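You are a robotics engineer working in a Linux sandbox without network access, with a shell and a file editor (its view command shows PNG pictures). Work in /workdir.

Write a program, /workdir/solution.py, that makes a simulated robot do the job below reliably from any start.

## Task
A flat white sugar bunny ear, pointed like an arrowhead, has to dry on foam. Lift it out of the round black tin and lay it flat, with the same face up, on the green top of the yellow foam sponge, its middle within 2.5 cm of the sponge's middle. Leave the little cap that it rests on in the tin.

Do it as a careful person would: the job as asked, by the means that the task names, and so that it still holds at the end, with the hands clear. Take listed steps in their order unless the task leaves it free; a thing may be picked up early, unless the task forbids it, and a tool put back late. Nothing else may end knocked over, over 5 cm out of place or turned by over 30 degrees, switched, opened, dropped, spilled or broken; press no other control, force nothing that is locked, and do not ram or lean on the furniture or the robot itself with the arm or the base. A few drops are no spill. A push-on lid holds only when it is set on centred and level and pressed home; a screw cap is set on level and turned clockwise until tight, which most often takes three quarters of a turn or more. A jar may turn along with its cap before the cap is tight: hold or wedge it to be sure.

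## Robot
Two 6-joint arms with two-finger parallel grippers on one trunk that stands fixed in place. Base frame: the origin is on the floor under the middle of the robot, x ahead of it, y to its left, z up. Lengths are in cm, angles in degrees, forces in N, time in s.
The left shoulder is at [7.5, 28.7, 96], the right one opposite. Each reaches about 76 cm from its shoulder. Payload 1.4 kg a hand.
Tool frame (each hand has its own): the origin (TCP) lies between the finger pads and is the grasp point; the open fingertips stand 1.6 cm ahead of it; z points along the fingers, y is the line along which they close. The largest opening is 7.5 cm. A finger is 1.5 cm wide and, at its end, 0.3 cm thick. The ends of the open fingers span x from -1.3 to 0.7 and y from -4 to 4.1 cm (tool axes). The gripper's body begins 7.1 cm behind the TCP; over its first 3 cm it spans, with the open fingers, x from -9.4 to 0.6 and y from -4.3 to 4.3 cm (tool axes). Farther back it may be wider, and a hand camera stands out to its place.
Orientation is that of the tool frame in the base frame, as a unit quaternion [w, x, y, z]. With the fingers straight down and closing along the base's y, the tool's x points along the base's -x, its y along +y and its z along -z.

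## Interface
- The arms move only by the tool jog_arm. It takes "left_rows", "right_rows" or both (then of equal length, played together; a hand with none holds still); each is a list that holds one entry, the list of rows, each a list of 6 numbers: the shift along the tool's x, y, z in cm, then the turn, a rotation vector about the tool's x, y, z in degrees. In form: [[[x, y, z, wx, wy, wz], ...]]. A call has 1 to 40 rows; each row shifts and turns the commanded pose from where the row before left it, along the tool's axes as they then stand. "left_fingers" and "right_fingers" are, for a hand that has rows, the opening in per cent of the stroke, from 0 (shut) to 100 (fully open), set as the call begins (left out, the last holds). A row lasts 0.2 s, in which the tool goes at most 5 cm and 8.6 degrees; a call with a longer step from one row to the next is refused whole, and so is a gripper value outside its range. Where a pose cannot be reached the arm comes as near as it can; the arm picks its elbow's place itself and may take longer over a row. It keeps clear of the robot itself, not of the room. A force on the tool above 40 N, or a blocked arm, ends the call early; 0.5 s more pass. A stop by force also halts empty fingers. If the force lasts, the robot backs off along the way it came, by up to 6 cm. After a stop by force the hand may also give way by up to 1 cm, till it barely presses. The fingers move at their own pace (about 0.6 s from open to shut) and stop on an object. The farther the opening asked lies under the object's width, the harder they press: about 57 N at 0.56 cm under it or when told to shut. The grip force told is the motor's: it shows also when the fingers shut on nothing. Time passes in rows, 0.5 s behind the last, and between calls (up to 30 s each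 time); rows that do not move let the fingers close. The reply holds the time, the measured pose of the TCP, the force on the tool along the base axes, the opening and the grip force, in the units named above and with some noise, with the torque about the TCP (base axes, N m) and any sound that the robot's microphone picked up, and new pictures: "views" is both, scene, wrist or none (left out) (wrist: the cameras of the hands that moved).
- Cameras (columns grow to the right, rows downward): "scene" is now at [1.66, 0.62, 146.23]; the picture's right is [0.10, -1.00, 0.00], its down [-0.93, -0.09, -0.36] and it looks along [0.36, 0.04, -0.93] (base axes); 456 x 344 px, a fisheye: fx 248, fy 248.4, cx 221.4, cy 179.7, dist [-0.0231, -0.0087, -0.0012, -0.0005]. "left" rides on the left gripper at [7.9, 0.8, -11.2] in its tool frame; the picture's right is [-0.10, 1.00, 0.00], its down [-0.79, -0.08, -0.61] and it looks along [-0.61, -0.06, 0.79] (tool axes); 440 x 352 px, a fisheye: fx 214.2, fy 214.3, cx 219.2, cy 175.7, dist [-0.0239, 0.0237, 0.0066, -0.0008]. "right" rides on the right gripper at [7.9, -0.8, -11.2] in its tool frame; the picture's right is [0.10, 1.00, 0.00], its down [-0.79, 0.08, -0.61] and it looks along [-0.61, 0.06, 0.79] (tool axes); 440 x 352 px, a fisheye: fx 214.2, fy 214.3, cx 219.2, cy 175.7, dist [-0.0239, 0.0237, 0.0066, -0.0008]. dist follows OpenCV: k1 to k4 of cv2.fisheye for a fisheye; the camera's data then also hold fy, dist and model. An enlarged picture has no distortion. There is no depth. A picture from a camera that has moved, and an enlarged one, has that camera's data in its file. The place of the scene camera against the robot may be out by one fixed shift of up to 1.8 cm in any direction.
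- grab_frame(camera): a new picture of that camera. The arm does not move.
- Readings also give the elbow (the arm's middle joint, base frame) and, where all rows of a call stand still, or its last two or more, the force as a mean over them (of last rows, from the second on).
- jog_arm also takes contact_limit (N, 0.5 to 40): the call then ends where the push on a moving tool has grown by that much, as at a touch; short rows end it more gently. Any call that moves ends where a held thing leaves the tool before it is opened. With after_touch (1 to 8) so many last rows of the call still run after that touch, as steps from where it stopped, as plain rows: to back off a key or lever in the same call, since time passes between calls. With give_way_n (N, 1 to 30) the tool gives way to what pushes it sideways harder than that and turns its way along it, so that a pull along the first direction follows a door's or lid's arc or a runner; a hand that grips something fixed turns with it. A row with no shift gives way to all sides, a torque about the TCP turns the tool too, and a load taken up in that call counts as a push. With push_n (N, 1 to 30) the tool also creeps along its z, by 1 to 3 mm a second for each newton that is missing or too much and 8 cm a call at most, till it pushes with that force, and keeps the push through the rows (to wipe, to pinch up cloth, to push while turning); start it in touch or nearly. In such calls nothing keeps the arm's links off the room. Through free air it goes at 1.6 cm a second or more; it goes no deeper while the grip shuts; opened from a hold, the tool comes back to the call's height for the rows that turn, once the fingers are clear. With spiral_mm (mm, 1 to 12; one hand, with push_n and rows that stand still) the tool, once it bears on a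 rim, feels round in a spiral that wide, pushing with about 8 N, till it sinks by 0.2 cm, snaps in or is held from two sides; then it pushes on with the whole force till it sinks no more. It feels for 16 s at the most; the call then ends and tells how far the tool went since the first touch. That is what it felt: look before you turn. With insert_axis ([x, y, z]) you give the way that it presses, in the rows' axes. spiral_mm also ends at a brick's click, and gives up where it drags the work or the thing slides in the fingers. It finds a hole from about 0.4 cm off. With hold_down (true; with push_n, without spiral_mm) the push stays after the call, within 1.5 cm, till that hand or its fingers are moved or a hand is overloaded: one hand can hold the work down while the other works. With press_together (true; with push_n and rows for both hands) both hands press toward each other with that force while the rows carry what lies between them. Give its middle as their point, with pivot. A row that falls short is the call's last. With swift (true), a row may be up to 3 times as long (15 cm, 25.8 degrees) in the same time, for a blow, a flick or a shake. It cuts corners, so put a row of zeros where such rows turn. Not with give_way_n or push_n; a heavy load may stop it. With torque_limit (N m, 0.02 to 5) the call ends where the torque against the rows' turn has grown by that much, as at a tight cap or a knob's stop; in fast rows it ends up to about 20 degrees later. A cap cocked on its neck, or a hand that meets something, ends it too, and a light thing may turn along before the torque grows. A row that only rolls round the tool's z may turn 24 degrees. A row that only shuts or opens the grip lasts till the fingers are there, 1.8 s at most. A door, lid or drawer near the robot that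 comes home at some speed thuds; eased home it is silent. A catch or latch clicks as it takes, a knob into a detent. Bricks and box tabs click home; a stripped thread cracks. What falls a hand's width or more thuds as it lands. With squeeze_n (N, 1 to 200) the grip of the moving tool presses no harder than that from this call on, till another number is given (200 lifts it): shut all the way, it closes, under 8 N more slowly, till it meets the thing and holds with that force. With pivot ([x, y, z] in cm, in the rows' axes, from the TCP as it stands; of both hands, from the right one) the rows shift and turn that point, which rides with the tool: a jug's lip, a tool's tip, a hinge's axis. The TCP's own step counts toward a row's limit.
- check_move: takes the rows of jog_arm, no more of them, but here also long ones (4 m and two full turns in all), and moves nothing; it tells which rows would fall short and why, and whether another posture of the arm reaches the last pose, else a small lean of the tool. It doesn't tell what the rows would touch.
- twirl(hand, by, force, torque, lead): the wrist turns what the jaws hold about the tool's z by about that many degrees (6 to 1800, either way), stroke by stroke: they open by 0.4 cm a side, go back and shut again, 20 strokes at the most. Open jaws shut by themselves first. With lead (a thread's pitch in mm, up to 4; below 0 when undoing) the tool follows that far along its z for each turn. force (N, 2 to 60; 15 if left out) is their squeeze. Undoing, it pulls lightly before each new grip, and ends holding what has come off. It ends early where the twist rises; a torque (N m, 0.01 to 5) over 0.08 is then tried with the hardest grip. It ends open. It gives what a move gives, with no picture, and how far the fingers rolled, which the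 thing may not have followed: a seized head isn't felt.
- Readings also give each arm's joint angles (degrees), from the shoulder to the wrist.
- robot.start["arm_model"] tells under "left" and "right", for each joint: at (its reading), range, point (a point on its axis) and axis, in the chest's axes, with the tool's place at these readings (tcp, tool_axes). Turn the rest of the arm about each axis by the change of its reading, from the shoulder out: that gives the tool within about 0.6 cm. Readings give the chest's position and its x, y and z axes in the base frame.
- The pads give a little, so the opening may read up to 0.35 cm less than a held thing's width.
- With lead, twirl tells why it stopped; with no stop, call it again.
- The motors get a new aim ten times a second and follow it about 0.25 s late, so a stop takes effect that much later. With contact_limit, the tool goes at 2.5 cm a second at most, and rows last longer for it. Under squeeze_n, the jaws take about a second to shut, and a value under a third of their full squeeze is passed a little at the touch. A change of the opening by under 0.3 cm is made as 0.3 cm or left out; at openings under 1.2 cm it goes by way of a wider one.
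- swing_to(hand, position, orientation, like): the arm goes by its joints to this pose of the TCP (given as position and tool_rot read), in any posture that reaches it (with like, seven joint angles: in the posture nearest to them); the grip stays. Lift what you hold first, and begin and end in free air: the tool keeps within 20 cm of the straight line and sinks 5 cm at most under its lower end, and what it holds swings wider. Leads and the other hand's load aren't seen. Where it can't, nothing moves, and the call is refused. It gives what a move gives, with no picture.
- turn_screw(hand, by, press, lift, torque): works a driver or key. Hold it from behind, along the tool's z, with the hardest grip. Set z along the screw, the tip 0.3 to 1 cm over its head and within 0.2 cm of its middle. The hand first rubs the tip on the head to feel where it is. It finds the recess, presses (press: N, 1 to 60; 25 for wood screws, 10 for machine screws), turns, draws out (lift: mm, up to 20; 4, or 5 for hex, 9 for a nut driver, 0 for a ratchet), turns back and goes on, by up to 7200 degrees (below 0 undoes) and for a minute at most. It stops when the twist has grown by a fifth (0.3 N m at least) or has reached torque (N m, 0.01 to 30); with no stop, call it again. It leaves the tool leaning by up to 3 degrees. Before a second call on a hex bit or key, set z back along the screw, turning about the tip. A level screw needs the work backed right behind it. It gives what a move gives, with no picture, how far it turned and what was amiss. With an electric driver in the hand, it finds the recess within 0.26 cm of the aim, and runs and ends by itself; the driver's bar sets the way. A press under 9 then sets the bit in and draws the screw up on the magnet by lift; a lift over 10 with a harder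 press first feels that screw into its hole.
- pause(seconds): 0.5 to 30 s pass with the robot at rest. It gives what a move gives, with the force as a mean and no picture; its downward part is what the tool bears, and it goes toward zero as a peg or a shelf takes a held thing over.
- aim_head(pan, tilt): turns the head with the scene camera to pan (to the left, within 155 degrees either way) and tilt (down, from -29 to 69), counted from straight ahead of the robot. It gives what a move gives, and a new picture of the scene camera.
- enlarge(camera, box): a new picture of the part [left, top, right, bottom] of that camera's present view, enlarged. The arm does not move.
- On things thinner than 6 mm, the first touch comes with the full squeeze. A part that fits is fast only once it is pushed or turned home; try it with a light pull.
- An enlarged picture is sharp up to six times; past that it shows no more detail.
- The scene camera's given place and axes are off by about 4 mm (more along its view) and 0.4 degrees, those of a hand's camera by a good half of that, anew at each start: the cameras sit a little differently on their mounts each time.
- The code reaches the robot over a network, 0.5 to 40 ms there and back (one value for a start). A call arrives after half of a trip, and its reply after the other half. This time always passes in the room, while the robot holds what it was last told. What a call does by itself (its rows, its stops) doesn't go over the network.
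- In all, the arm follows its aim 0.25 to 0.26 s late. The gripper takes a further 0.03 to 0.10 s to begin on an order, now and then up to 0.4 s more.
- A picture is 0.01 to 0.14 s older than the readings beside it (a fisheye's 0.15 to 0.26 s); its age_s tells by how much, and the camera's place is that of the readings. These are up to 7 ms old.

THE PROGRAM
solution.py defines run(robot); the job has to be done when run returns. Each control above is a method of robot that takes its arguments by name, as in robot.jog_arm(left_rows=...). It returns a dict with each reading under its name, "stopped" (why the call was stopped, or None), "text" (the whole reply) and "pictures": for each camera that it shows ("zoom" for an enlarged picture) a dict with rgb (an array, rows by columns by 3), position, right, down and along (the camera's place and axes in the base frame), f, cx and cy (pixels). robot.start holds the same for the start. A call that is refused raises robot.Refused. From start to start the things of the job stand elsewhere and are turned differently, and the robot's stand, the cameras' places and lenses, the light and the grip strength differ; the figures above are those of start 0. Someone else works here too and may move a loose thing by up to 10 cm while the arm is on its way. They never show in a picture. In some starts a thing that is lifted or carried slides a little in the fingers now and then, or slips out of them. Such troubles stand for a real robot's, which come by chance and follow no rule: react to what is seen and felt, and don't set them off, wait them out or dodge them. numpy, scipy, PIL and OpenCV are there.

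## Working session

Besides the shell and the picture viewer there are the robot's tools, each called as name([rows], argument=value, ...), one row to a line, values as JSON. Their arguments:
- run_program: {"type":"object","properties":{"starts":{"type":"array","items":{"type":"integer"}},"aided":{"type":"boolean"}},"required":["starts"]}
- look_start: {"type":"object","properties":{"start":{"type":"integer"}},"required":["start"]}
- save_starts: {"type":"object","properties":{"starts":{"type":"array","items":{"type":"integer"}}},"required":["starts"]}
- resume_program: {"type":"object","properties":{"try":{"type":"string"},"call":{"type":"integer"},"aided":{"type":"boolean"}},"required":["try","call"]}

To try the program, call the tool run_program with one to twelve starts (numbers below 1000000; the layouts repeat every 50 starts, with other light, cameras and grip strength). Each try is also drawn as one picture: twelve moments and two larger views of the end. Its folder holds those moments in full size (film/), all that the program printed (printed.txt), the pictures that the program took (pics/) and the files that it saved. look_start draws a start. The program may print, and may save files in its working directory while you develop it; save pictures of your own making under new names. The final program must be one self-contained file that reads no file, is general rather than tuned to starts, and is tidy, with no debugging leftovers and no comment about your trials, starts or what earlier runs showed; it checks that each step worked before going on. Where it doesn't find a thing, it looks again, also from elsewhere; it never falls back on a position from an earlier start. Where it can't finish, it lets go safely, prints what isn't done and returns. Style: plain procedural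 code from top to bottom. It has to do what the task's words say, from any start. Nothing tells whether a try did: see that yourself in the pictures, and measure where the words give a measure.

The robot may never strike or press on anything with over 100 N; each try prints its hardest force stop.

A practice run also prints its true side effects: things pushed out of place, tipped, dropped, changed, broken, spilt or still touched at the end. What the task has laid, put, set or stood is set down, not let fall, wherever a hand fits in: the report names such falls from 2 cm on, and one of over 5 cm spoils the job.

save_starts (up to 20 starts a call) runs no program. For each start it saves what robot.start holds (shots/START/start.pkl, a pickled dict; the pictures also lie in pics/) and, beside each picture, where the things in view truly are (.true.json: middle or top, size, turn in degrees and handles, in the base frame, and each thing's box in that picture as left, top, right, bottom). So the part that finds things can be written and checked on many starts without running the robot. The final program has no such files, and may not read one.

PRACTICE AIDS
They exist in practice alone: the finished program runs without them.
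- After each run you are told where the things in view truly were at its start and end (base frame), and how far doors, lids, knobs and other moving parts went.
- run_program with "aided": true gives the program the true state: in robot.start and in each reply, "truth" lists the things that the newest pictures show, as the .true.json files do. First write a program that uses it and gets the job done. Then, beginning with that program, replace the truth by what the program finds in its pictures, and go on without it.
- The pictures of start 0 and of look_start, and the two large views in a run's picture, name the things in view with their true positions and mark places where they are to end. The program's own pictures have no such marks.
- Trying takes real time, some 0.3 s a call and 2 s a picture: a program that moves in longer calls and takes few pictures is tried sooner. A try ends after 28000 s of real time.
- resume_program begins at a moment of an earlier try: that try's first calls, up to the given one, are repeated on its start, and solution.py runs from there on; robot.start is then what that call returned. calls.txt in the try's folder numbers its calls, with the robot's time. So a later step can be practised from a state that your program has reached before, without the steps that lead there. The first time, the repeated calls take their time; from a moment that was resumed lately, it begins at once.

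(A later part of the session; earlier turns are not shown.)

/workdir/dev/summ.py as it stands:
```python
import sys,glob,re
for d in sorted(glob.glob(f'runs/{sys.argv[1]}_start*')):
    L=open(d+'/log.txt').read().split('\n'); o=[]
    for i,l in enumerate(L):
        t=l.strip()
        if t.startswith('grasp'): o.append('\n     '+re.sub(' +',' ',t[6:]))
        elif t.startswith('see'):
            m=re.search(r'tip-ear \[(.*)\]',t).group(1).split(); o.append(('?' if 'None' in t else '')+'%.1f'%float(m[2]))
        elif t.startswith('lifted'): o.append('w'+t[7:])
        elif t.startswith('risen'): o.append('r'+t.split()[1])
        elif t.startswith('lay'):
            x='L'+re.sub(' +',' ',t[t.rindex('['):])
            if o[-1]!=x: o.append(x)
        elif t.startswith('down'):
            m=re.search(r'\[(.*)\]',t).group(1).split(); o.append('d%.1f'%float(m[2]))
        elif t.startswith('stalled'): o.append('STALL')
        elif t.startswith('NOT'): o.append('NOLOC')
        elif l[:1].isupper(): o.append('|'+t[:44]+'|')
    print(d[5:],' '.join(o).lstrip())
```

run_program(starts=[2230,2232,2234,2235,2239,2240,2242,2243,2245,2246,2247,2248])

```text
start 2230: the program ran to its end; ended at 149 s after 119 calls; force stops 0; side effects: none; picture: runs/082_start2230/film.png
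truly, at the start (base frame, cm): sugar bunny ear middle [51.0, -18.6, 77.7], turned 0.0 degrees; sponge middle [57.6, -1.2, 77.6]; cake tin middle [51.0, -18.6, 79.7], turned -90.0 degrees; ramekin middle [67.5, -16.1, 78.3], turned -90.0 degrees; golden syrup bottle flip lid middle [78.0, -21.6, 93.1], turned to -0.0 degrees (shut 0.0, open 150.0)
truly, at the end (base frame, cm): sugar bunny ear middle [57.6, -1.2, 79.4], turned 16.0 degrees; sponge middle [57.6, -1.2, 77.6]; cake tin middle [50.9, -18.5, 79.7], turned -90.0 degrees; lid middle [50.6, -18.6, 76.9], turned -91.0 degrees
truly, parts that move: golden syrup bottle flip lid turns from 0 (shut) to 150 (open) degrees: -0 at the start, -0 to -0 on the way, -0 at the end
Dropped at 0.33 [54.95 -9.95 87.03]
The fingers did not close on the ear alone.
Done: the ear lies pink face up on the sponge, 0.2 cm from its middle.

start 2232: the program ran to its end; ended at 281 s after 204 calls; force stops 0; side effects: none; picture: runs/082_start2232/film.png
truly, at the start (base frame, cm): sugar bunny ear middle [51.0, -15.8, 77.7], turned 0.0 degrees; sponge middle [58.2, 17.9, 77.6]; cake tin middle [51.0, -15.8, 79.7], turned -90.0 degrees; lid middle [51.0, -15.8, 76.9], turned -90.0 degrees
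truly, at the end (base frame, cm): sugar bunny ear middle [53.8, 19.4, 79.4], turned 123.0 degrees; sponge middle [54.1, 19.7, 77.6]; cake tin middle [51.1, -15.8, 79.7], turned -90.0 degrees
truly, parts that move: golden syrup bottle flip lid turns from 0 (shut) to 150 (open) degrees: -0 at the start, -0 to -0 on the way, -0 at the end
Dropped at 0.22 [52.75 -4.34 86.92]
The right hand stopped early: stopped in row 11 (right hand): the held thing left the tool; the commanded pose is now the measured one
Done: the ear lies pink face up on the sponge, 0.3 cm from its middle.

start 2234: the program ran to its end; ended at 197 s after 146 calls; force stops 0; side effects: none; picture: runs/082_start2234/film.png
truly, at the start (base frame, cm): sugar bunny ear middle [48.2, -17.0, 77.7], turned 0.0 degrees; sponge middle [55.2, 6.7, 77.6]; cake tin middle [48.2, -17.0, 79.7], turned -90.0 degrees; ramekin middle [64.7, -14.5, 78.3], turned -90.0 degrees
truly, at the end (base frame, cm): sugar bunny ear middle [55.2, 6.7, 79.4], turned 74.0 degrees; sponge middle [55.2, 6.7, 77.6]; cake tin middle [48.2, -16.9, 79.7], turned -90.0 degrees; lid middle [47.6, -17.1, 76.9], turned -93.0 degrees
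truly, parts that move: golden syrup bottle flip lid turns from 0 (shut) to 150 (open) degrees: -0 at the start, -0 to -0 on the way, -0 at the end; turntable platter turns from 0 (shut) to 360 (open) degrees: 0 at the start, 0 to 0 on the way, 0 at the end
Dropped at 0.2 [51.62 -8.77 87.02]
The fingers did not close on the ear alone.
Done: the ear lies pink face up on the sponge, 0.2 cm from its middle.

start 2235: the program ran to its end; ended at 158 s after 125 calls; force stops 0; side effects: none; picture: runs/082_start2235/film.png
truly, at the start (base frame, cm): sugar bunny ear middle [42.9, -12.0, 77.7], turned 0.0 degrees; sponge middle [38.0, 22.0, 77.6]; cake tin middle [42.9, -12.0, 79.7], turned -90.0 degrees; lid middle [42.9, -12.0, 76.9], turned -90.0 degrees; tub lid middle [63.4, 11.5, 76.4], turned -90.0 degrees
truly, at the end (base frame, cm): sugar bunny ear middle [38.2, 22.0, 79.4], turned -12.0 degrees; sponge middle [38.0, 22.0, 77.6]; cake tin middle [42.9, -12.0, 79.7], turned -90.0 degrees; lid middle [42.3, -12.1, 76.9], turned -92.0 degrees
truly, parts that move: golden syrup bottle flip lid turns from 0 (shut) to 150 (open) degrees: -0 at the start, -0 to -0 on the way, -0 at the end
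Dropped at 0.62 [40.57 12.5  86.84]
The fingers did not close on the ear alone.
Done: the ear lies pink face up on the sponge, 0.3 cm from its middle.

start 2239: the program ran to its end; ended at 110 s after 88 calls; force stops 0; side effects: none; picture: runs/082_start2239/film.png
truly, at the start (base frame, cm): sugar bunny ear middle [51.0, -21.3, 77.7], turned 0.0 degrees; sponge middle [58.9, 10.7, 77.6]; cake tin middle [51.0, -21.3, 79.7], turned -90.0 degrees; lid middle [51.0, -21.3, 76.9], turned -90.0 degrees
truly, at the end (base frame, cm): sugar bunny ear middle [58.5, 10.4, 79.4], turned 36.0 degrees; sponge middle [58.9, 10.7, 77.6]; cake tin middle [51.0, -21.3, 79.7], turned -90.0 degrees; lid middle [50.5, -21.3, 76.9], turned -91.0 degrees
truly, parts that move: golden syrup bottle flip lid turns from 0 (shut) to 150 (open) degrees: -0 at the start, -0 to -0 on the way, -0 at the end
Dropped at 0.26 [52.93 -9.54 86.9 ]
Done: the ear lies pink face up on the sponge, 0.3 cm from its middle.

start 2240: the program ran to its end; ended at 247 s after 192 calls; force stops 0; side effects: none; picture: runs/082_start2240/film.png
truly, at the start (base frame, cm): sugar bunny ear middle [51.0, -8.1, 77.7], turned 0.0 degrees; sponge middle [54.9, 20.4, 77.6]; cake tin middle [51.0, -8.1, 79.7], turned -90.0 degrees; lid middle [51.0, -8.1, 76.9], turned -90.0 degrees
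truly, at the end (base frame, cm): sugar bunny ear middle [55.0, 20.2, 79.4], turned -12.0 degrees; sponge middle [54.9, 20.4, 77.6]
truly, parts that move: golden syrup bottle flip lid turns from 0 (shut) to 150 (open) degrees: -0 at the start, -0 to -0 on the way, -0 at the end
Dropped at 0.42 [53.49  8.43 86.96]
Something holds the left hand up.
The fingers did not close on the ear alone.
Something holds the left hand up.
The fingers did not close on the ear alone.
Done: the ear lies pink face up on the sponge, 0.3 cm from its middle.

start 2242: the program ran to its end; ended at 206 s after 165 calls; force stops 0; side effects: none; picture: runs/082_start2242/film.png
truly, at the start (base frame, cm): sugar bunny ear middle [56.0, -14.8, 77.7], turned 0.0 degrees; sponge middle [45.6, 13.2, 77.6]; cake tin middle [56.0, -14.8, 79.7], turned -90.0 degrees
truly, at the end (base frame, cm): sugar bunny ear middle [45.3, 13.1, 79.4], turned 157.0 degrees; sponge middle [45.5, 13.2, 77.6]
truly, parts that move: golden syrup bottle flip lid turns from 0 (shut) to 150 (open) degrees: -0 at the start, -0 to -0 on the way, -0 at the end
Dropped at 0.71 [48.64  7.81 87.28]
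The left hand stopped early: stopped in row 10 (left hand): the held thing left the tool; the commanded pose is now the measured one
The left hand stopped early: stopped in row 9 (left hand): the held thing left the tool; the commanded pose is now the measured one
Done: the ear lies pink face up on the sponge, 0.0 cm from its middle.

start 2243: the program ran to its end; ended at 168 s after 135 calls; force stops 0; side effects: ear tipped; ear was dropped, not set down; picture: runs/082_start2243/film.png
truly, at the start (base frame, cm): sugar bunny ear middle [51.6, -12.0, 77.7], turned 0.0 degrees; sponge middle [50.0, 9.0, 77.6]; cake tin middle [51.6, -12.0, 79.7], turned -90.0 degrees; lid middle [51.6, -12.0, 76.9], turned -90.0 degrees; ramekin middle [68.1, -9.5, 78.3], turned -90.0 degrees
truly, at the end (base frame, cm): sugar bunny ear middle [56.8, -3.3, 76.6], turned 124.0 degrees; sponge middle [50.0, 9.0, 77.6]
truly, parts that move: golden syrup bottle flip lid turns from 0 (shut) to 150 (open) degrees: -0 at the start, -0 to -0 on the way, -0 at the end
Dropped at 0.4 [50.51  0.63 86.99]
The ear is not where it was seen.
Something holds the right hand up.
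Something holds the right hand up.
Something holds the right hand up.
Something holds the right hand up.
Not done: the ear has not been laid face up on the middle of the sponge.

start 2245: the program ran to its end; ended at 168 s after 119 calls; force stops 0; side effects: none; picture: runs/082_start2245/film.png
truly, at the start (base frame, cm): sugar bunny ear middle [56.0, -15.3, 77.7], turned 0.0 degrees; sponge middle [53.7, 15.2, 77.6]; cake tin middle [56.0, -15.3, 79.7], turned -90.0 degrees
truly, at the end (base frame, cm): sugar bunny ear middle [53.6, 15.3, 79.4], turned 127.0 degrees; sponge middle [53.6, 15.2, 77.6]
truly, parts that move: golden syrup bottle flip lid turns from 0 (shut) to 150 (open) degrees: -0 at the start, -0 to -0 on the way, -0 at the end
Dropped at 0.71 [54.8   9.71 87.43]
Done: the ear lies pink face up on the sponge, 0.3 cm from its middle.

start 2246: the program ran to its end; ended at 157 s after 124 calls; force stops 0; side effects: none; picture: runs/082_start2246/film.png
truly, at the start (base frame, cm): sugar bunny ear middle [48.0, -17.0, 77.7], turned 0.0 degrees; sponge middle [40.7, 14.5, 77.6]; cake tin middle [48.0, -17.0, 79.7], turned -90.0 degrees; lid middle [48.0, -17.0, 76.9], turned -90.0 degrees
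truly, at the end (base frame, cm): sugar bunny ear middle [40.6, 14.4, 79.4], turned -125.0 degrees; sponge middle [40.7, 14.5, 77.6]; cake tin middle [48.0, -17.0, 79.7], turned -90.0 degrees; lid middle [47.6, -17.0, 76.9], turned -91.0 degrees
truly, parts that move: golden syrup bottle flip lid turns from 0 (shut) to 150 (open) degrees: -0 at the start, -0 to -0 on the way, -0 at the end
Dropped at 0.64 [41.64  8.45 87.13]
The fingers did not close on the ear alone.
Done: the ear lies pink face up on the sponge, 0.1 cm from its middle.

start 2247: the program ran to its end; ended at 85 s after 60 calls; force stops 0; side effects: ear tipped; ear was dropped, not set down; ear doesn't lie flat; picture: runs/082_start2247/film.png
truly, at the start (base frame, cm): sugar bunny ear middle [56.0, -19.7, 77.7], turned 0.0 degrees; sponge middle [56.3, -2.3, 77.6]; cake tin middle [56.0, -19.7, 79.7], turned -90.0 degrees
truly, at the end (base frame, cm): sugar bunny ear middle [54.5, -8.6, 76.9], turned -58.0 degrees; sponge middle [56.3, -2.4, 77.6]; cake tin middle [56.0, -19.7, 79.7], turned -90.0 degrees; lid middle [55.4, -19.7, 76.9], turned -90.0 degrees
truly, parts that move: golden syrup bottle flip lid turns from 0 (shut) to 150 (open) degrees: -0 at the start, -0 to -0 on the way, -0 at the end
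Dropped at 0.76 [57.82 -3.87 86.11]
Not done: the ear, the tin or the sponge could not be found.

start 2248: the program ran to its end; ended at 113 s after 89 calls; force stops 0; side effects: none; picture: runs/082_start2248/film.png
truly, at the start (base frame, cm): sugar bunny ear middle [53.4, -7.0, 77.7], turned 0.0 degrees; sponge middle [56.5, 25.4, 77.6]; cake tin middle [53.4, -7.0, 79.7], turned -90.0 degrees; lid middle [53.4, -7.0, 76.9], turned -90.0 degrees
truly, at the end (base frame, cm): sugar bunny ear middle [56.5, 25.4, 79.4], turned -3.0 degrees; sponge middle [56.5, 25.4, 77.6]
truly, parts that move: golden syrup bottle flip lid turns from 0 (shut) to 150 (open) degrees: -0 at the start, -0 to -0 on the way, -0 at the end
Dropped at 0.74 [55.15 20.85 87.49]
Done: the ear lies pink face up on the sponge, 0.2 cm from its middle.
```

```bash
cd /workdir; grep -v '# DBG' dev/main.py > solution.py; wc -l solution.py; python -m py_compile solution.py && echo ok; cat solution.py | sed -n 1,420p
```

```text
1097 solution.py
ok
"""Lift the sugar bunny ear off its cap in the tin and lay it on the sponge.

Lengths are in cm.  Places are given in the frame of the scene camera's map of
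the table top; each hand finds its true pose in that map with its own camera.
The ear's pose is the middle of its underside (x, y, z), then its yaw, nose-up
pitch and roll in radians.
"""
import cv2
import numpy as np
from scipy.ndimage import map_coordinates
from scipy.optimize import least_squares
from scipy.spatial.transform import Rotation

# The things of the job.
TABLE_Z = 76.0
RIM_Z, TIN_FLOOR_Z, CAP_TOP_Z = TABLE_Z + 7.5, TABLE_Z + 0.4, TABLE_Z + 1.5
TIN_RADIUS, TIN_WALL = 10.4, 0.6
SPONGE_SIZE, SPONGE_TOP_Z = np.array([9.0, 6.0]), TABLE_Z + 3.2
CAP_RADIUS, EAR_THICKNESS = 1.35, 0.4
EAR_TAPER = 0.295
EAR_RIM = (1.735, 1.045, 0.17)      # outlines: half length, half width, height above the underside
PINK_INSET = (1.23, 0.737, 0.4)
WELL_CENTRED, CENTRED = 1.4, 2.0    # from the sponge's middle, with room for the camera's error
ATTEMPTS, DETOUR = 12, 30             # a detour is the cost of passing the ear on by way of the table

# How far each part of the ear's pose may stray from the guess, per pixel of misfit.
FAR_OFF = np.array([9, 9, 0.01, 3, 0.01, 0.01])
LYING = np.array([9, 9, 30, 3, 0.008, 0.008])
HELD = np.array([9, 9, 30, 3, 0.1, 0.1])

# The gripper and the arm; points are in tool axes.
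STROKE, FINGER_WIDTH, SQUEEZE = 7.5, 1.5, 4.0
DEEP, SHALLOW = 0.55, 0.0           # how far the fingertips aim past the ear: in the air, on a flat top
TIP = np.array([0.6, 0.0, 1.62])    # midway between the fingertips' corners on the camera's side
TIP_SPAN = 8.36                     # over the open fingers' backs, 0.8 cm behind their ends
HAND_BALLS = np.array(                # the hand as balls (x, y, z, radius), the camera first
    [(8.6, 0, -12.2, 2.1), (5.0, 0, -12.5, 1.2), (2.0, 0, -12.5, 1.2), (-4.4, 0, -12, 3.3)]
    + [(x, side * y, z, radius) for side in (-1, 1) for x, y, z, radius in (
        (-0.2, 2.2, 0.2, 0.7), (-1.0, 2.4, -2.3, 1.4), (-3.3, 2.6, -3.3, 1.2), (-1.3, 3.2, -5.8, 2.1),
        (-4.8, 3.2, -5.8, 2.1), (-8.3, 3.2, -6.6, 2.1), (-0.9, 2.8, -8.6, 1.6))])
WRIST, WRIST_LINK, UPPER_ARM, FOREARM = np.array([-4.4, 0, -16.67]), 7.37, 26.4, 25.2
BEND_LIMIT, ROLL_LIMIT = 102, 118

UP, FARTHEST_X = np.array([0.0, 0.0, 1.0]), 78
CARRY_Z, TAKER_TILT = RIM_Z + 3.5, np.radians(25)
MAP_CORNER, MAP_SHAPE, MAP_STEP = np.array([14.0, -56.0]), (600, 930), 0.12


# ---------------------------------------------------------------- cameras

def camera_axes(pic):
    return np.array([pic['right'], pic['down'], pic['along']])


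def stretch(pic, angle):
    return 1 + sum(k * angle ** (2 * i + 2) for i, k in enumerate(pic['dist']))


def project(pic, points):
    """Pixel columns and rows of points in space."""
    x, y, z = np.moveaxis((np.asarray(points) - pic['position']) @ camera_axes(pic).T, -1, 0)
    if 'dist' in pic:
        radius = np.maximum(np.hypot(x, y), 1e-9)
        angle = np.minimum(np.arctan2(radius, z), 1.5)
        scale = angle * stretch(pic, angle) / radius
    else:
        scale = 1 / np.maximum(z, 1e-3)
    return np.stack([pic['cx'] + pic['f'] * x * scale,
                     pic['cy'] + pic.get('fy', pic['f']) * y * scale], -1)


def on_level(pic, pixels, z):
    """Where the rays of pixels meet the level z."""
    flat = (np.asarray(pixels, float) - [pic['cx'], pic['cy']]) / [pic['f'], pic.get('fy', pic['f'])]
    if 'dist' in pic:
        radius = np.maximum(np.linalg.norm(flat, axis=-1, keepdims=True), 1e-9)
        flat *= np.tan(np.minimum(radius / stretch(pic, radius), 1.5)) / radius
    rays = np.concatenate([flat, np.ones_like(flat[..., :1])], -1) @ camera_axes(pic)
    return pic['position'] + rays * (z - pic['position'][2]) / np.minimum(rays[..., 2:], -1e-3)


def sample(pic, points):
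    """The picture's colours at a grid of points in space; black outside the picture."""
    pixels = np.clip(project(pic, points), -9, 9999).astype(np.float32)
    return cv2.remap(pic['rgb'], pixels[..., 0], pixels[..., 1], cv2.INTER_CUBIC)


def map_points(cells, z):
    xy = MAP_CORNER + MAP_STEP * np.asarray(cells, float)
    return np.concatenate([xy, np.full_like(xy[..., :1], z)], -1)


def map_grid(z):
    return map_points(np.stack(np.meshgrid(*map(np.arange, MAP_SHAPE)), -1), z)


def top_view(pics, z):
    """The pictures laid together on the level z, as seen from straight above."""
    points = map_grid(z)
    view, best = np.zeros(points.shape, np.uint8), np.zeros(points.shape[:2])
    for pic in pics:
        pixels = project(pic, points)
        inside = np.minimum(pixels, np.array(pic['rgb'].shape[1::-1]) - 1 - pixels).min(-1) - 1
        view[inside > best] = sample(pic, points)[inside > best]
        best = np.maximum(best, inside)
    return view


def enlarge_at(robot, camera, lens, point, half):
    """An enlarged picture about a point; lens is the camera's whole view as it now stands."""
    size = np.array(lens['rgb'].shape[1::-1])
    middle = np.clip(np.round(project(lens, point)), half, size - half)
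    box = [int(v) for v in (*(middle - half), *(middle + half))]
    return robot.enlarge(camera=camera, box=box)['pictures']['zoom']


# ---------------------------------------------------------------- finding the ear

def heading(yaw):
    return np.array([np.cos(yaw), np.sin(yaw), 0.0])


def turn_by(vector):
    return cv2.Rodrigues(np.array(vector, float))[0]


def apart(a, b):
    """The level distance between places."""
    return np.linalg.norm(a[..., :2] - b[..., :2], axis=-1)


def outline(pose, shape):
    """Points round the ear's rim or its pink inset."""
    length, width, height = shape
    t = np.linspace(0, 2 * np.pi, 72, endpoint=False)
    points = np.c_[length * np.cos(t), width * np.sin(t) * (1 - EAR_TAPER * np.cos(t)), 0 * t + height]
    return pose[:3] + Rotation.from_euler('ZYX', pose[3:] * [1, -1, 1]).apply(points)


def egg_guesses(pic, mask, shape, level):
    """Poses on a level that lay the shape over blobs of about its size, each with the blob's size."""
    mask = cv2.morphologyEx(mask.astype(np.uint8), cv2.MORPH_OPEN, np.ones((2, 2)))
    for contour in cv2.findContours(mask, cv2.RETR_LIST, cv2.CHAIN_APPROX_NONE)[0]:
        if len(contour) < 16:
            continue
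        edge = on_level(pic, contour[:, 0], level + shape[2])
        origin = edge.mean(0)
        ring = (edge - origin)[:, :2].astype(np.float32)
        area = cv2.contourArea(ring)
        size = np.sqrt(area / (np.pi * shape[0] * shape[1]))
        if not 0.62 < size < 1.55 or area < 0.85 * cv2.contourArea(cv2.convexHull(ring)):
            continue
        centre, _, angle = cv2.fitEllipse(ring)
        for yaw in np.radians(angle + np.array([90, 270])):
            middle = origin + [*centre, 0] + shape[0] * EAR_TAPER / 4 * heading(yaw)
            yield np.array([*middle[:2], level, yaw, 0, 0]), size


def pinkness(pic):
    rgb = cv2.GaussianBlur(pic['rgb'].astype(np.float32), (0, 0), 0.7)
    return (rgb[..., 0] - rgb[..., 1:].mean(-1)) / (rgb[..., 0] + 5)


def whiteness(pic):
    return np.log(cv2.GaussianBlur(pic['rgb'][..., 2].astype(np.float32), (0, 0), 0.7) + 15)


def read_off(image, pixels):
    return map_coordinates(image, [pixels[..., 1], pixels[..., 0]], order=1, mode='nearest', output=float)


def inset_edges(pic, pink, lines, tint):
    """Where each line across the inset's outline turns from pink to white (no pinker than tint), and if it does."""
    profile = read_off(pink, lines)
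    inner = profile[:, :8].mean(1)
    outer = np.minimum(np.median(profile[:, -12:], 1), profile[:, -12:].min(1) + 0.03)
    step = np.argmax(profile < ((inner + outer) / 2)[:, None], 1) - 0.5
    green = read_off(pic['rgb'][..., 1], lines)
    return step, (inner - outer > 0.05) & (outer < tint) & (green[:, 24:32].mean(1) > green[:, 9:17].mean(1))


def rim_edges(white, lines):
    """Where each line across the ear's rim darkens most sharply, and whether that is an edge."""
    profile = read_off(white, lines)
    fall = profile[:, :-8] - profile[:, 8:]
    return fall.argmax(1) + 4, fall.max(1) > 0.3


def fit_outline(pic, image, shape, pose, leeway):
    """Fit the rim or the inset, each part of pose held by its leeway; gives a 0..1 score and the pose."""
    first = pose
    tint = 0.38 if leeway is HELD else 0.27     # held on edge, the ear's white border looks warmer
    for _ in range(6):
        pixels = project(pic, outline(pose, shape))
        along = np.roll(pixels, -1, 0) - np.roll(pixels, 1, 0)
        normals = along[:, ::-1] * [1, -1] / np.maximum(np.linalg.norm(along, axis=1), 1e-6)[:, None]
        normals *= np.sign(np.sum(normals * (pixels - pixels.mean(0))))
        extent = np.sqrt(cv2.contourArea(pixels.astype(np.float32)))
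        stride = normals * max(0.0043 * extent, 0.35 if shape is EAR_RIM else 0)
        lines = pixels[:, None] + np.arange(-20, 21)[:, None] * stride[:, None]
        steps, found = rim_edges(image, lines) if shape is EAR_RIM else inset_edges(pic, image, lines, tint)
        edges = pixels + (steps[:, None] - 20) * stride
        if found.sum() < 20:
            return 0, pose

        def misses(trial):
            gaps = np.sum((project(pic, outline(trial, shape)) - edges) * normals, 1)
            return np.r_[gaps[found], (trial - first) / leeway]
        pose = least_squares(misses, pose, loss='soft_l1', f_scale=0.7, xtol=1e-5).x
    cm_per_pixel = np.linalg.norm(pose[:3] - pic['position']) / pic['f']
    near = max(0.7, (0.04 if shape is EAR_RIM else 0.025) / cm_per_pixel)
    return np.sum(np.abs(misses(pose)[:-6]) < near) / len(found), pose


def fit_ear(pic, shape, level, leeway):
    """The best fit of the ear's white rim or of its pink inset near a level: (score, pose)."""
    if shape is EAR_RIM:
        image = whiteness(pic)
        masks = (image > np.log(least) for least in (120, 90, 160, 65, 200, 235, 50))
    else:
        image, lit = pinkness(pic), pic['rgb'][..., 1:].min(-1) > 20
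        masks = ((image > least) & lit for least in (0.2, 0.15, 0.25, 0.11, 0.3, 0.08, 0.36))
    best_score, best = 0, None
    for mask in masks:
        for pose, size in egg_guesses(pic, mask, shape, level):
            if leeway is not FAR_OFF:
                pose[:3] = pic['position'] + (pose[:3] - pic['position']) / size
            score, pose = fit_outline(pic, image, shape, pose, leeway)
            if score > best_score and pose[0] < FARTHEST_X and abs(pose[2] - level) < 4:
                best_score, best = score, pose
        if best_score > 0.85:
            break
    return best_score, best


def shows_pink(pic, ear):
    """Whether the ear's upper face turns pinker along most of the inset's outline; glare leaves only a trace."""
    pink, inset = pinkness(pic), outline(ear, PINK_INSET)
    middle = inset.mean(0)
    inner, border = (project(pic, middle + (inset - middle) * k) for k in (0.8, 1.15))
    glare = np.median(read_off(pic['rgb'].min(-1), border)) > 252
    return np.median(read_off(pink, inner) - read_off(pink, border)) > (0.01 if glare else 0.035)


# ---------------------------------------------------------------- finding the rest

def greenness(pics, z):
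    view = cv2.GaussianBlur(top_view(pics, z), (0, 0), 1.5).astype(np.float32)
    return (view[..., 1] - np.maximum(view[..., 0], view[..., 2])) / (view[..., 1] + 10)


def find_sponge(pics):
    """The middle of the sponge's green top and the yaw of its long side, or None."""
    green = greenness(pics, SPONGE_TOP_Z)
    best, best_miss = None, 2.5
    for least in (0.12, 0.18, 0.24):
        mask = cv2.morphologyEx((green > least).astype(np.uint8), cv2.MORPH_OPEN, np.ones((5, 5)))
        for contour in cv2.findContours(mask, cv2.RETR_EXTERNAL, cv2.CHAIN_APPROX_SIMPLE)[0]:
            centre, sides, angle = cv2.minAreaRect(contour)
            miss = np.abs(np.sort(sides)[::-1] * MAP_STEP - SPONGE_SIZE).sum()
            if miss < best_miss and cv2.contourArea(cv2.convexHull(contour)) > 0.8 * np.prod(sides):
                yaw = np.radians(angle + 90 * (sides[0] < sides[1]))
                best, best_miss = np.r_[map_points(centre, SPONGE_TOP_Z), yaw], miss
    return best


def find_tin(pics):
    """The middle of the tin's rim, or None: a circle of edges round a plain inside."""
    shade = np.log(cv2.GaussianBlur(top_view(pics, RIM_Z)[..., 0].astype(np.float32), (0, 0), 1.0) + 10)
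    dx, dy = cv2.Sobel(shade, -1, 1, 0) / 8, cv2.Sobel(shade, -1, 0, 1) / 8
    strength = dx ** 2 + dy ** 2 + 0.01 ** 2
    x, y = np.meshgrid(*[np.arange(-92, 93) * MAP_STEP] * 2)
    ring = np.abs(np.hypot(x, y) - TIN_RADIUS + 0.15) < 0.25
    disc = np.hypot(x, y) < TIN_RADIUS - 1
    angle = 2 * np.arctan2(y, x)
    edged = (cv2.filter2D((dx ** 2 - dy ** 2) / strength, -1, ring * np.cos(angle) / ring.sum())
             + cv2.filter2D(2 * dx * dy / strength, -1, ring * np.sin(angle) / ring.sum()))
    plain = cv2.filter2D((strength < 0.02 ** 2).astype(np.float32), -1, disc / disc.sum())
    near = map_grid(RIM_Z)[..., 0] < FARTHEST_X - TIN_RADIUS
    _, score, _, cell = cv2.minMaxLoc(edged * plain * near)
    return map_points(cell, RIM_Z) if score > 0.3 else None


def find_cap(pics, tin):
    """The middle of the green cap's top in the tin, or None."""
    level = CAP_TOP_Z - 0.3
    green = (greenness(pics, level) > 0.12) & (apart(map_grid(level), tin) < TIN_RADIUS - 0.3)
    patch = cv2.dilate(green.astype(np.uint8), np.ones((19, 19)))
    count, labels = cv2.connectedComponents(patch)
    if count < 2:
        return None
    cells = np.argwhere(green & (labels == np.bincount(labels[green]).argmax()))[:, ::-1]
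    centre, _ = cv2.minEnclosingCircle(cells.astype(np.float32))
    return map_points(centre, CAP_TOP_Z) if len(cells) * MAP_STEP ** 2 > 3 else None


def bare_spots(view):
    """Places where the table is bare for some way round: reddish grain and nothing green or pale."""
    red, green, blue = np.moveaxis(cv2.GaussianBlur(view.astype(np.float32), (0, 0), 3), -1, 0)
    grain = red > 1.35 * green + 3
    if not grain.any():
        return []
    other = (green > 1.15 * red + 3) | (blue > 2.2 * np.median(blue[grain]))
    reach = cv2.getStructuringElement(cv2.MORPH_ELLIPSE, (75, 75))
    table = cv2.morphologyEx(grain.astype(np.uint8), cv2.MORPH_CLOSE, reach)
    bare = cv2.erode(table * ~other, reach)
    return map_grid(TABLE_Z)[::16, ::16][bare[::16, ::16] > 0]


def grain_marks(view):
    points, marks = cv2.SIFT_create(contrastThreshold=0.01).detectAndCompute(view[..., 0].copy(), None)
    return np.array([point.pt for point in points]), marks


# ---------------------------------------------------------------- knowing where a hand is

def tool_axes(yaw, tilt, cant=0):
    """Fingers closing across the heading yaw, leant from straight down: forward by tilt, sideways by cant."""
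    (cy, ct), (sy, st) = np.cos([yaw, tilt]), np.sin([yaw, tilt])
    axes = np.array([[-cy * ct, -sy, cy * st], [-sy * ct, cy, sy * st], [-st, 0, -ct]])
    return turn_by(cant * heading(yaw)) @ axes


def read_pose(reply, name):
    w, x, y, z = reply[name + '_tool_rot']
    return np.array(reply[name + '_position'], float), Rotation.from_quat([x, y, z, w]).as_matrix()


def new_hand(start, name):
    """What is known of a hand; 'shift' and 'twist' at its wrist lead from its read pose to its true one."""
    position, axes = read_pose(start, name)
    lens = start['pictures'][name]
    pivot, shoulder = np.array(start['arm_model'][name]['point'][:2]) + start['chest position']
    return {'name': name, 'side': 1 if name == 'left' else -1,
            'pivot': np.array([*pivot[:2], shoulder[2]]), 'shoulder_out': apart(pivot, shoulder),
            'read': (position, axes), 'aim': (position, axes), 'width': STROKE, 'tried': [], 'bumps': 0,
            'shift': np.zeros(3), 'twist': np.zeros(3), 'frame': np.eye(3), 'tip': TIP, 'tip_seen': False,
            'lens': lens, 'eye': axes.T @ (lens['position'] - position), 'eye_axes': camera_axes(lens) @ axes}


def bearing(hand, point):
    return np.arctan2(*(point - hand['pivot'])[1::-1])


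def wrist_roll(hand, wrist, axes):
    across = heading(bearing(hand, wrist) + np.pi / 2) @ axes
    return np.arctan2(across[0], across[1])


def twist_at(hand, wrist, axes):
    """The twist as a turn in tool axes; it arises before the last joint, so it does not roll with the tool."""
    return turn_by(hand['twist'] @ turn_by([0, 0, wrist_roll(hand, wrist, axes)]))


def true_pose(hand):
    """The place of the fingertips and the tool's axes, in the frame that the hand works in."""
    position, axes = hand['read']
    wrist = position + axes @ WRIST + hand['shift']
    axes = axes @ twist_at(hand, wrist, axes)
    return (wrist + axes @ (hand['tip'] - WRIST)) @ hand['frame'], hand['frame'].T @ axes


def pose_to_read(hand, tip, axes):
    tip, axes = hand['frame'] @ tip, hand['frame'] @ axes
    wrist = tip + axes @ (WRIST - hand['tip'])
    rough = axes @ twist_at(hand, wrist, axes).T
    axes = axes @ twist_at(hand, wrist, rough).T
    return wrist - hand['shift'] - axes @ WRIST, axes


def placed(hand, pic):
    """A hand camera's picture with the camera's true place and axes."""
    tip, axes = true_pose(hand)
    right, down, along = hand['eye_axes'] @ axes.T
    return dict(pic, position=tip + axes @ (hand['eye'] - hand['tip']), right=right, down=down, along=along)


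def take_in(hand, pic):
    """Update the hand's read pose from its picture, whose data are finer than the readings."""
    axes = Rotation.from_matrix(camera_axes(pic).T @ hand['eye_axes']).as_matrix()
    hand['read'] = pic['position'] - axes @ hand['eye'], axes
    return placed(hand, pic)


def close_up(robot, hand, point, half=36):
    return take_in(hand, enlarge_at(robot, hand['name'], placed(hand, hand['lens']), point, half))


def locate_hand(robot, hand, scene):
    """Match the table's grain to the map to learn the hand's true pose; gives the picture or None."""
    pic = robot.grab_frame(camera=hand['name'])['pictures'][hand['name']]
    seen = take_in(hand, pic)
    cells, marks = grain_marks(top_view([seen], TABLE_Z))
    if len(cells) < 30:
        return None
    map_cells, map_marks = scene['grain']
    pairs = [(a.queryIdx, a.trainIdx) for a, b in cv2.BFMatcher().knnMatch(marks, map_marks, k=2)
             if a.distance < 0.8 * b.distance]
    if len(pairs) < 30:
        return None
    here, there = cells[[a for a, _ in pairs]], map_cells[[b for _, b in pairs]]
    agree = cv2.findHomography(here, there, cv2.RANSAC, 3)[1].ravel() > 0
    if agree.sum() < 30:
        return None
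    pixels, points = project(seen, map_points(here[agree], TABLE_Z)), map_points(there[agree], TABLE_Z)

    known = np.r_[hand['shift'], hand['twist']]
    leeway = np.repeat([0.5, 0.025], 3) * (0.7 if known.any() else 5)

    def misses(x):
        gaps = project(placed(dict(hand, shift=x[:3], twist=x[3:]), pic), points) - pixels
        return np.r_[gaps.ravel(), (x - known) / leeway]
    fit = least_squares(misses, known, loss='soft_l1', f_scale=0.5)
    if np.linalg.norm(fit.x[:3]) > 5 or np.linalg.norm(fit.x[3:]) > np.radians(14):
        return None
    hand.update(shift=fit.x[:3], twist=fit.x[3:])
    return placed(hand, pic)


def see_fingertip(robot, hand, side):
```

```bash
cd /workdir; python dev/summ.py 082 | tail -60; ls runs | tail -15
```

```text
082_start2230 right 1.99 [90. 22.5 0. ] slack 6.7 0.9 -0.0 -0.7 -1.0 w3.43 r3.43 |Dropped at 0.33 [54.95 -9.95 87.03]| 
     right 15.54 [294. -7.5 0. ] slack 3.1 ?1.5 ?0.7 ?0.2 ?0.2 |The fingers did not close on the ear alone.| 
     right 6.93 [ 0. 20. 0.] slack 5.7 1.4 0.4 0.1 0.1 0.1 ?0.1 w2.05 r2.05 L[13.73 32. ] d2.0 d1.8 d1.0 d0.5 |Done: the ear lies pink face up on the spong|
082_start2232 NOLOC 
     right 4.51 [90. 25. 0.] slack 8.0 0.9 -0.1 -0.7 -0.8 w3.4 r3.4 |Dropped at 0.22 [52.75 -4.34 86.92]| NOLOC 
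     right 13.23 [180. 25. 0.] slack 7.4 1.3 1.0 0.5 0.2 0.2 0.2 0.2 w2.05 r2.05 L[43.28 56. ] |The right hand stopped early: stopped in row| ?1.4 ?1.0 ?-0.0 -0.1 w1.62 r1.62 L[-12.97 29. ] d2.7 d1.4 d1.0 d0.6 d0.2 
     left 4.56 [-15. 17.5 0. ] slack 2.3 ?1.0 ?0.5 ?0.0 ?0.0 ?0.0 ?-0.1 w2.08 r2.08 7.6 4.5 2.3 0.8 -0.2 -0.7 -0.7 L[46.73 53. ] d2.1 d1.1 d0.9 d0.3 |Done: the ear lies pink face up on the spong|
082_start2234 right 1.8 [90. 22.5 0. ] slack 10.3 0.8 0.0 -0.6 -0.8 w3.4 r3.4 |Dropped at 0.2 [51.62 -8.77 87.02]| 
     right 12.43 [135. 20. 0.] slack 9.3 ?1.2 ?0.5 ?-0.1 ?-0.3 |The fingers did not close on the ear alone.| 
     right 8.13 [195. 0. 0.] slack 7.4 ?1.1 ?0.5 ?0.2 ?0.2 ?0.2 ?0.1 w2.05 r2.05 7.1 4.4 2.4 0.7 -0.2 -0.7 -0.7 L[-24.28 29. ] d2.4 d1.4 d0.7 d0.3 |Done: the ear lies pink face up on the spong|
082_start2235 right 1.53 [90. 22.5 0. ] slack 15.7 0.8 -0.2 -0.5 -0.7 w3.41 r3.41 |Dropped at 0.62 [40.57 12.5  86.84]| 
     left 1.75 [ 0. 20. 0.] slack 16.2 ?1.2 ?1.0 ?0.7 ?0.1 ?0.0 |The fingers did not close on the ear alone.| 
     left 1.14 [ 0. 17.5 0. ] slack 12.0 1.4 0.5 0.1 0.1 0.2 STALL 0.1 w2.11 r2.11 L[-14.32 17. ] d2.2 d1.7 d1.0 d0.6 d0.3 |Done: the ear lies pink face up on the spong|
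082_start2239 right 2.51 [90. 22.5 0. ] slack 9.2 0.9 -0.1 -0.6 -0.8 w3.42 r3.42 |Dropped at 0.26 [52.93 -9.54 86.9 ]| 
     right 22.54 [15. 27.5 0. ] slack 9.3 1.4 0.5 0.2 0.2 0.2 0.1 w1.92 r1.92 L[38.29 44. ] d2.0 d1.6 d0.9 d0.6 d0.3 |Done: the ear lies pink face up on the spong|
082_start2240 right 3.85 [90. 25. 0.] slack 7.1 0.9 -0.0 -0.7 -1.0 w3.42 r3.42 |Dropped at 0.42 [53.49  8.43 86.96]| 
     left 30.49 [98. -7.5 0. ] slack 2.6 |Something holds the left hand up.| 
     left 19.65 [286. 37.5 0. ] slack 7.6 1.6 0.5 0.1 0.1 0.1 ?0.2 |The fingers did not close on the ear alone.| 
     left 94.2 [135. -20. 0.] slack 0.7 |Something holds the left hand up.| 
     left 14.18 [-30. 42.5 0. ] slack 9.9 1.4 0.5 0.1 0.1 0.1 0.2 |The fingers did not close on the ear alone.| 
     left 19.02 [15. 42.5 0. ] slack 13.6 1.4 0.4 0.1 0.1 0.1 0.2 w1.81 r1.81 L[-9.94 41. ] d2.2 d2.1 d1.6 d0.8 d0.5 |Done: the ear lies pink face up on the spong|
082_start2242 right 2.03 [90. 20. 0.] slack 2.7 0.8 0.3 -1.0 -1.0 w3.4 r3.4 |Dropped at 0.71 [48.64  7.81 87.28]| 
     left 3.87 [180. 30. 0.] slack 6.2 ?1.2 ?0.3 ?-0.1 ?-0.1 w2.07 r2.06 |The left hand stopped early: stopped in row | 
     left 4.07 [180. 30. 0.] slack 8.1 1.5 0.5 0.1 0.1 0.1 0.1 w1.9 r1.9 L[-22.47 29. ] |The left hand stopped early: stopped in row | 
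     left 0.19 [180. 10. 0.] slack 9.4 1.5 0.5 0.0 -0.1 w2.06 r2.06 L[-22.46 11. ] d1.9 d1.3 d0.8 d0.4 |Done: the ear lies pink face up on the spong|
082_start2243 right 1.8 [90. 22.5 0. ] slack 5.8 0.8 -0.1 -0.5 -0.8 w3.39 r3.39 |Dropped at 0.4 [50.51  0.63 86.99]| 
     right 61.37 [286. 45. 0.] slack 10.9 |The ear is not where it was seen.| 
     right 95.79 [286. 45. 0.] slack 10.7 |Something holds the right hand up.| 
     right 142.2 [286. 45. 0.] slack 10.4 |Something holds the right hand up.| 
     right 241.06 [286. 45. 0.] slack 10.2 |Something holds the right hand up.| 
     right 344.9 [286. 45. 0.] slack 9.8 |Something holds the right hand up.| |Not done: the ear has not been laid face up |
082_start2245 right 3.32 [90. 22.5 0. ] slack 2.7 0.8 0.1 -0.7 -1.0 w3.4 r3.4 |Dropped at 0.71 [54.8   9.71 87.43]| 
     left 6.91 [ 0. 17.5 0. ] slack 1.6 1.4 1.2 ?0.6 ?0.5 ?0.4 ?-0.1 ?-0.1 w2.07 r2.07 8.1 4.7 2.7 0.8 -0.2 -0.7 -0.7 L[42.83 44. ] d2.0 d1.4 d1.1 d0.7 d0.4 |Done: the ear lies pink face up on the spong|
082_start2246 NOLOC 
     right 1.15 [90. 20. 0.] slack 9.7 0.7 -0.0 -0.5 -0.7 w3.4 r3.4 |Dropped at 0.64 [41.64  8.45 87.13]| 
     left 0.7 [ 0. 15. 0.] slack 10.2 ?1.4 ?0.6 ?0.1 ?0.1 ?0.1 |The fingers did not close on the ear alone.| 
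     right 11.17 [180. -10. 0.] slack 5.9 1.5 0.8 0.4 0.4 0.4 0.4 w2.05 r2.05 L[53.64 23. ] d2.1 d1.7 d1.0 d0.6 d0.5 |Done: the ear lies pink face up on the spong|
082_start2247 right 5.05 [90. 17.5 -5. ] slack 7.3 1.1 0.5 -0.1 -0.7 -0.8 w3.38 r3.38 |Dropped at 0.76 [57.82 -3.87 86.11]| |Not done: the ear, the tin or the sponge cou|
082_start2248 left 7.22 [270. 27.5 10. ] slack 1.4 1.2 0.4 -0.1 -0.6 -0.6 w3.35 r3.37 |Dropped at 0.74 [55.15 20.85 87.49]| 
     left 3.08 [ 0. 12.5 0. ] slack 3.5 1.3 0.6 0.1 0.1 0.1 0.1 w2.05 r2.05 L[-5.87 20. ] d2.3 d1.4 d0.9 d0.5 |Done: the ear lies pink face up on the spong|
081_start2157
081_start2191
081_start2194
082_start2230
082_start2232
082_start2234
082_start2235
082_start2239
082_start2240
082_start2242
082_start2243
082_start2245
082_start2246
082_start2247
082_start2248
```

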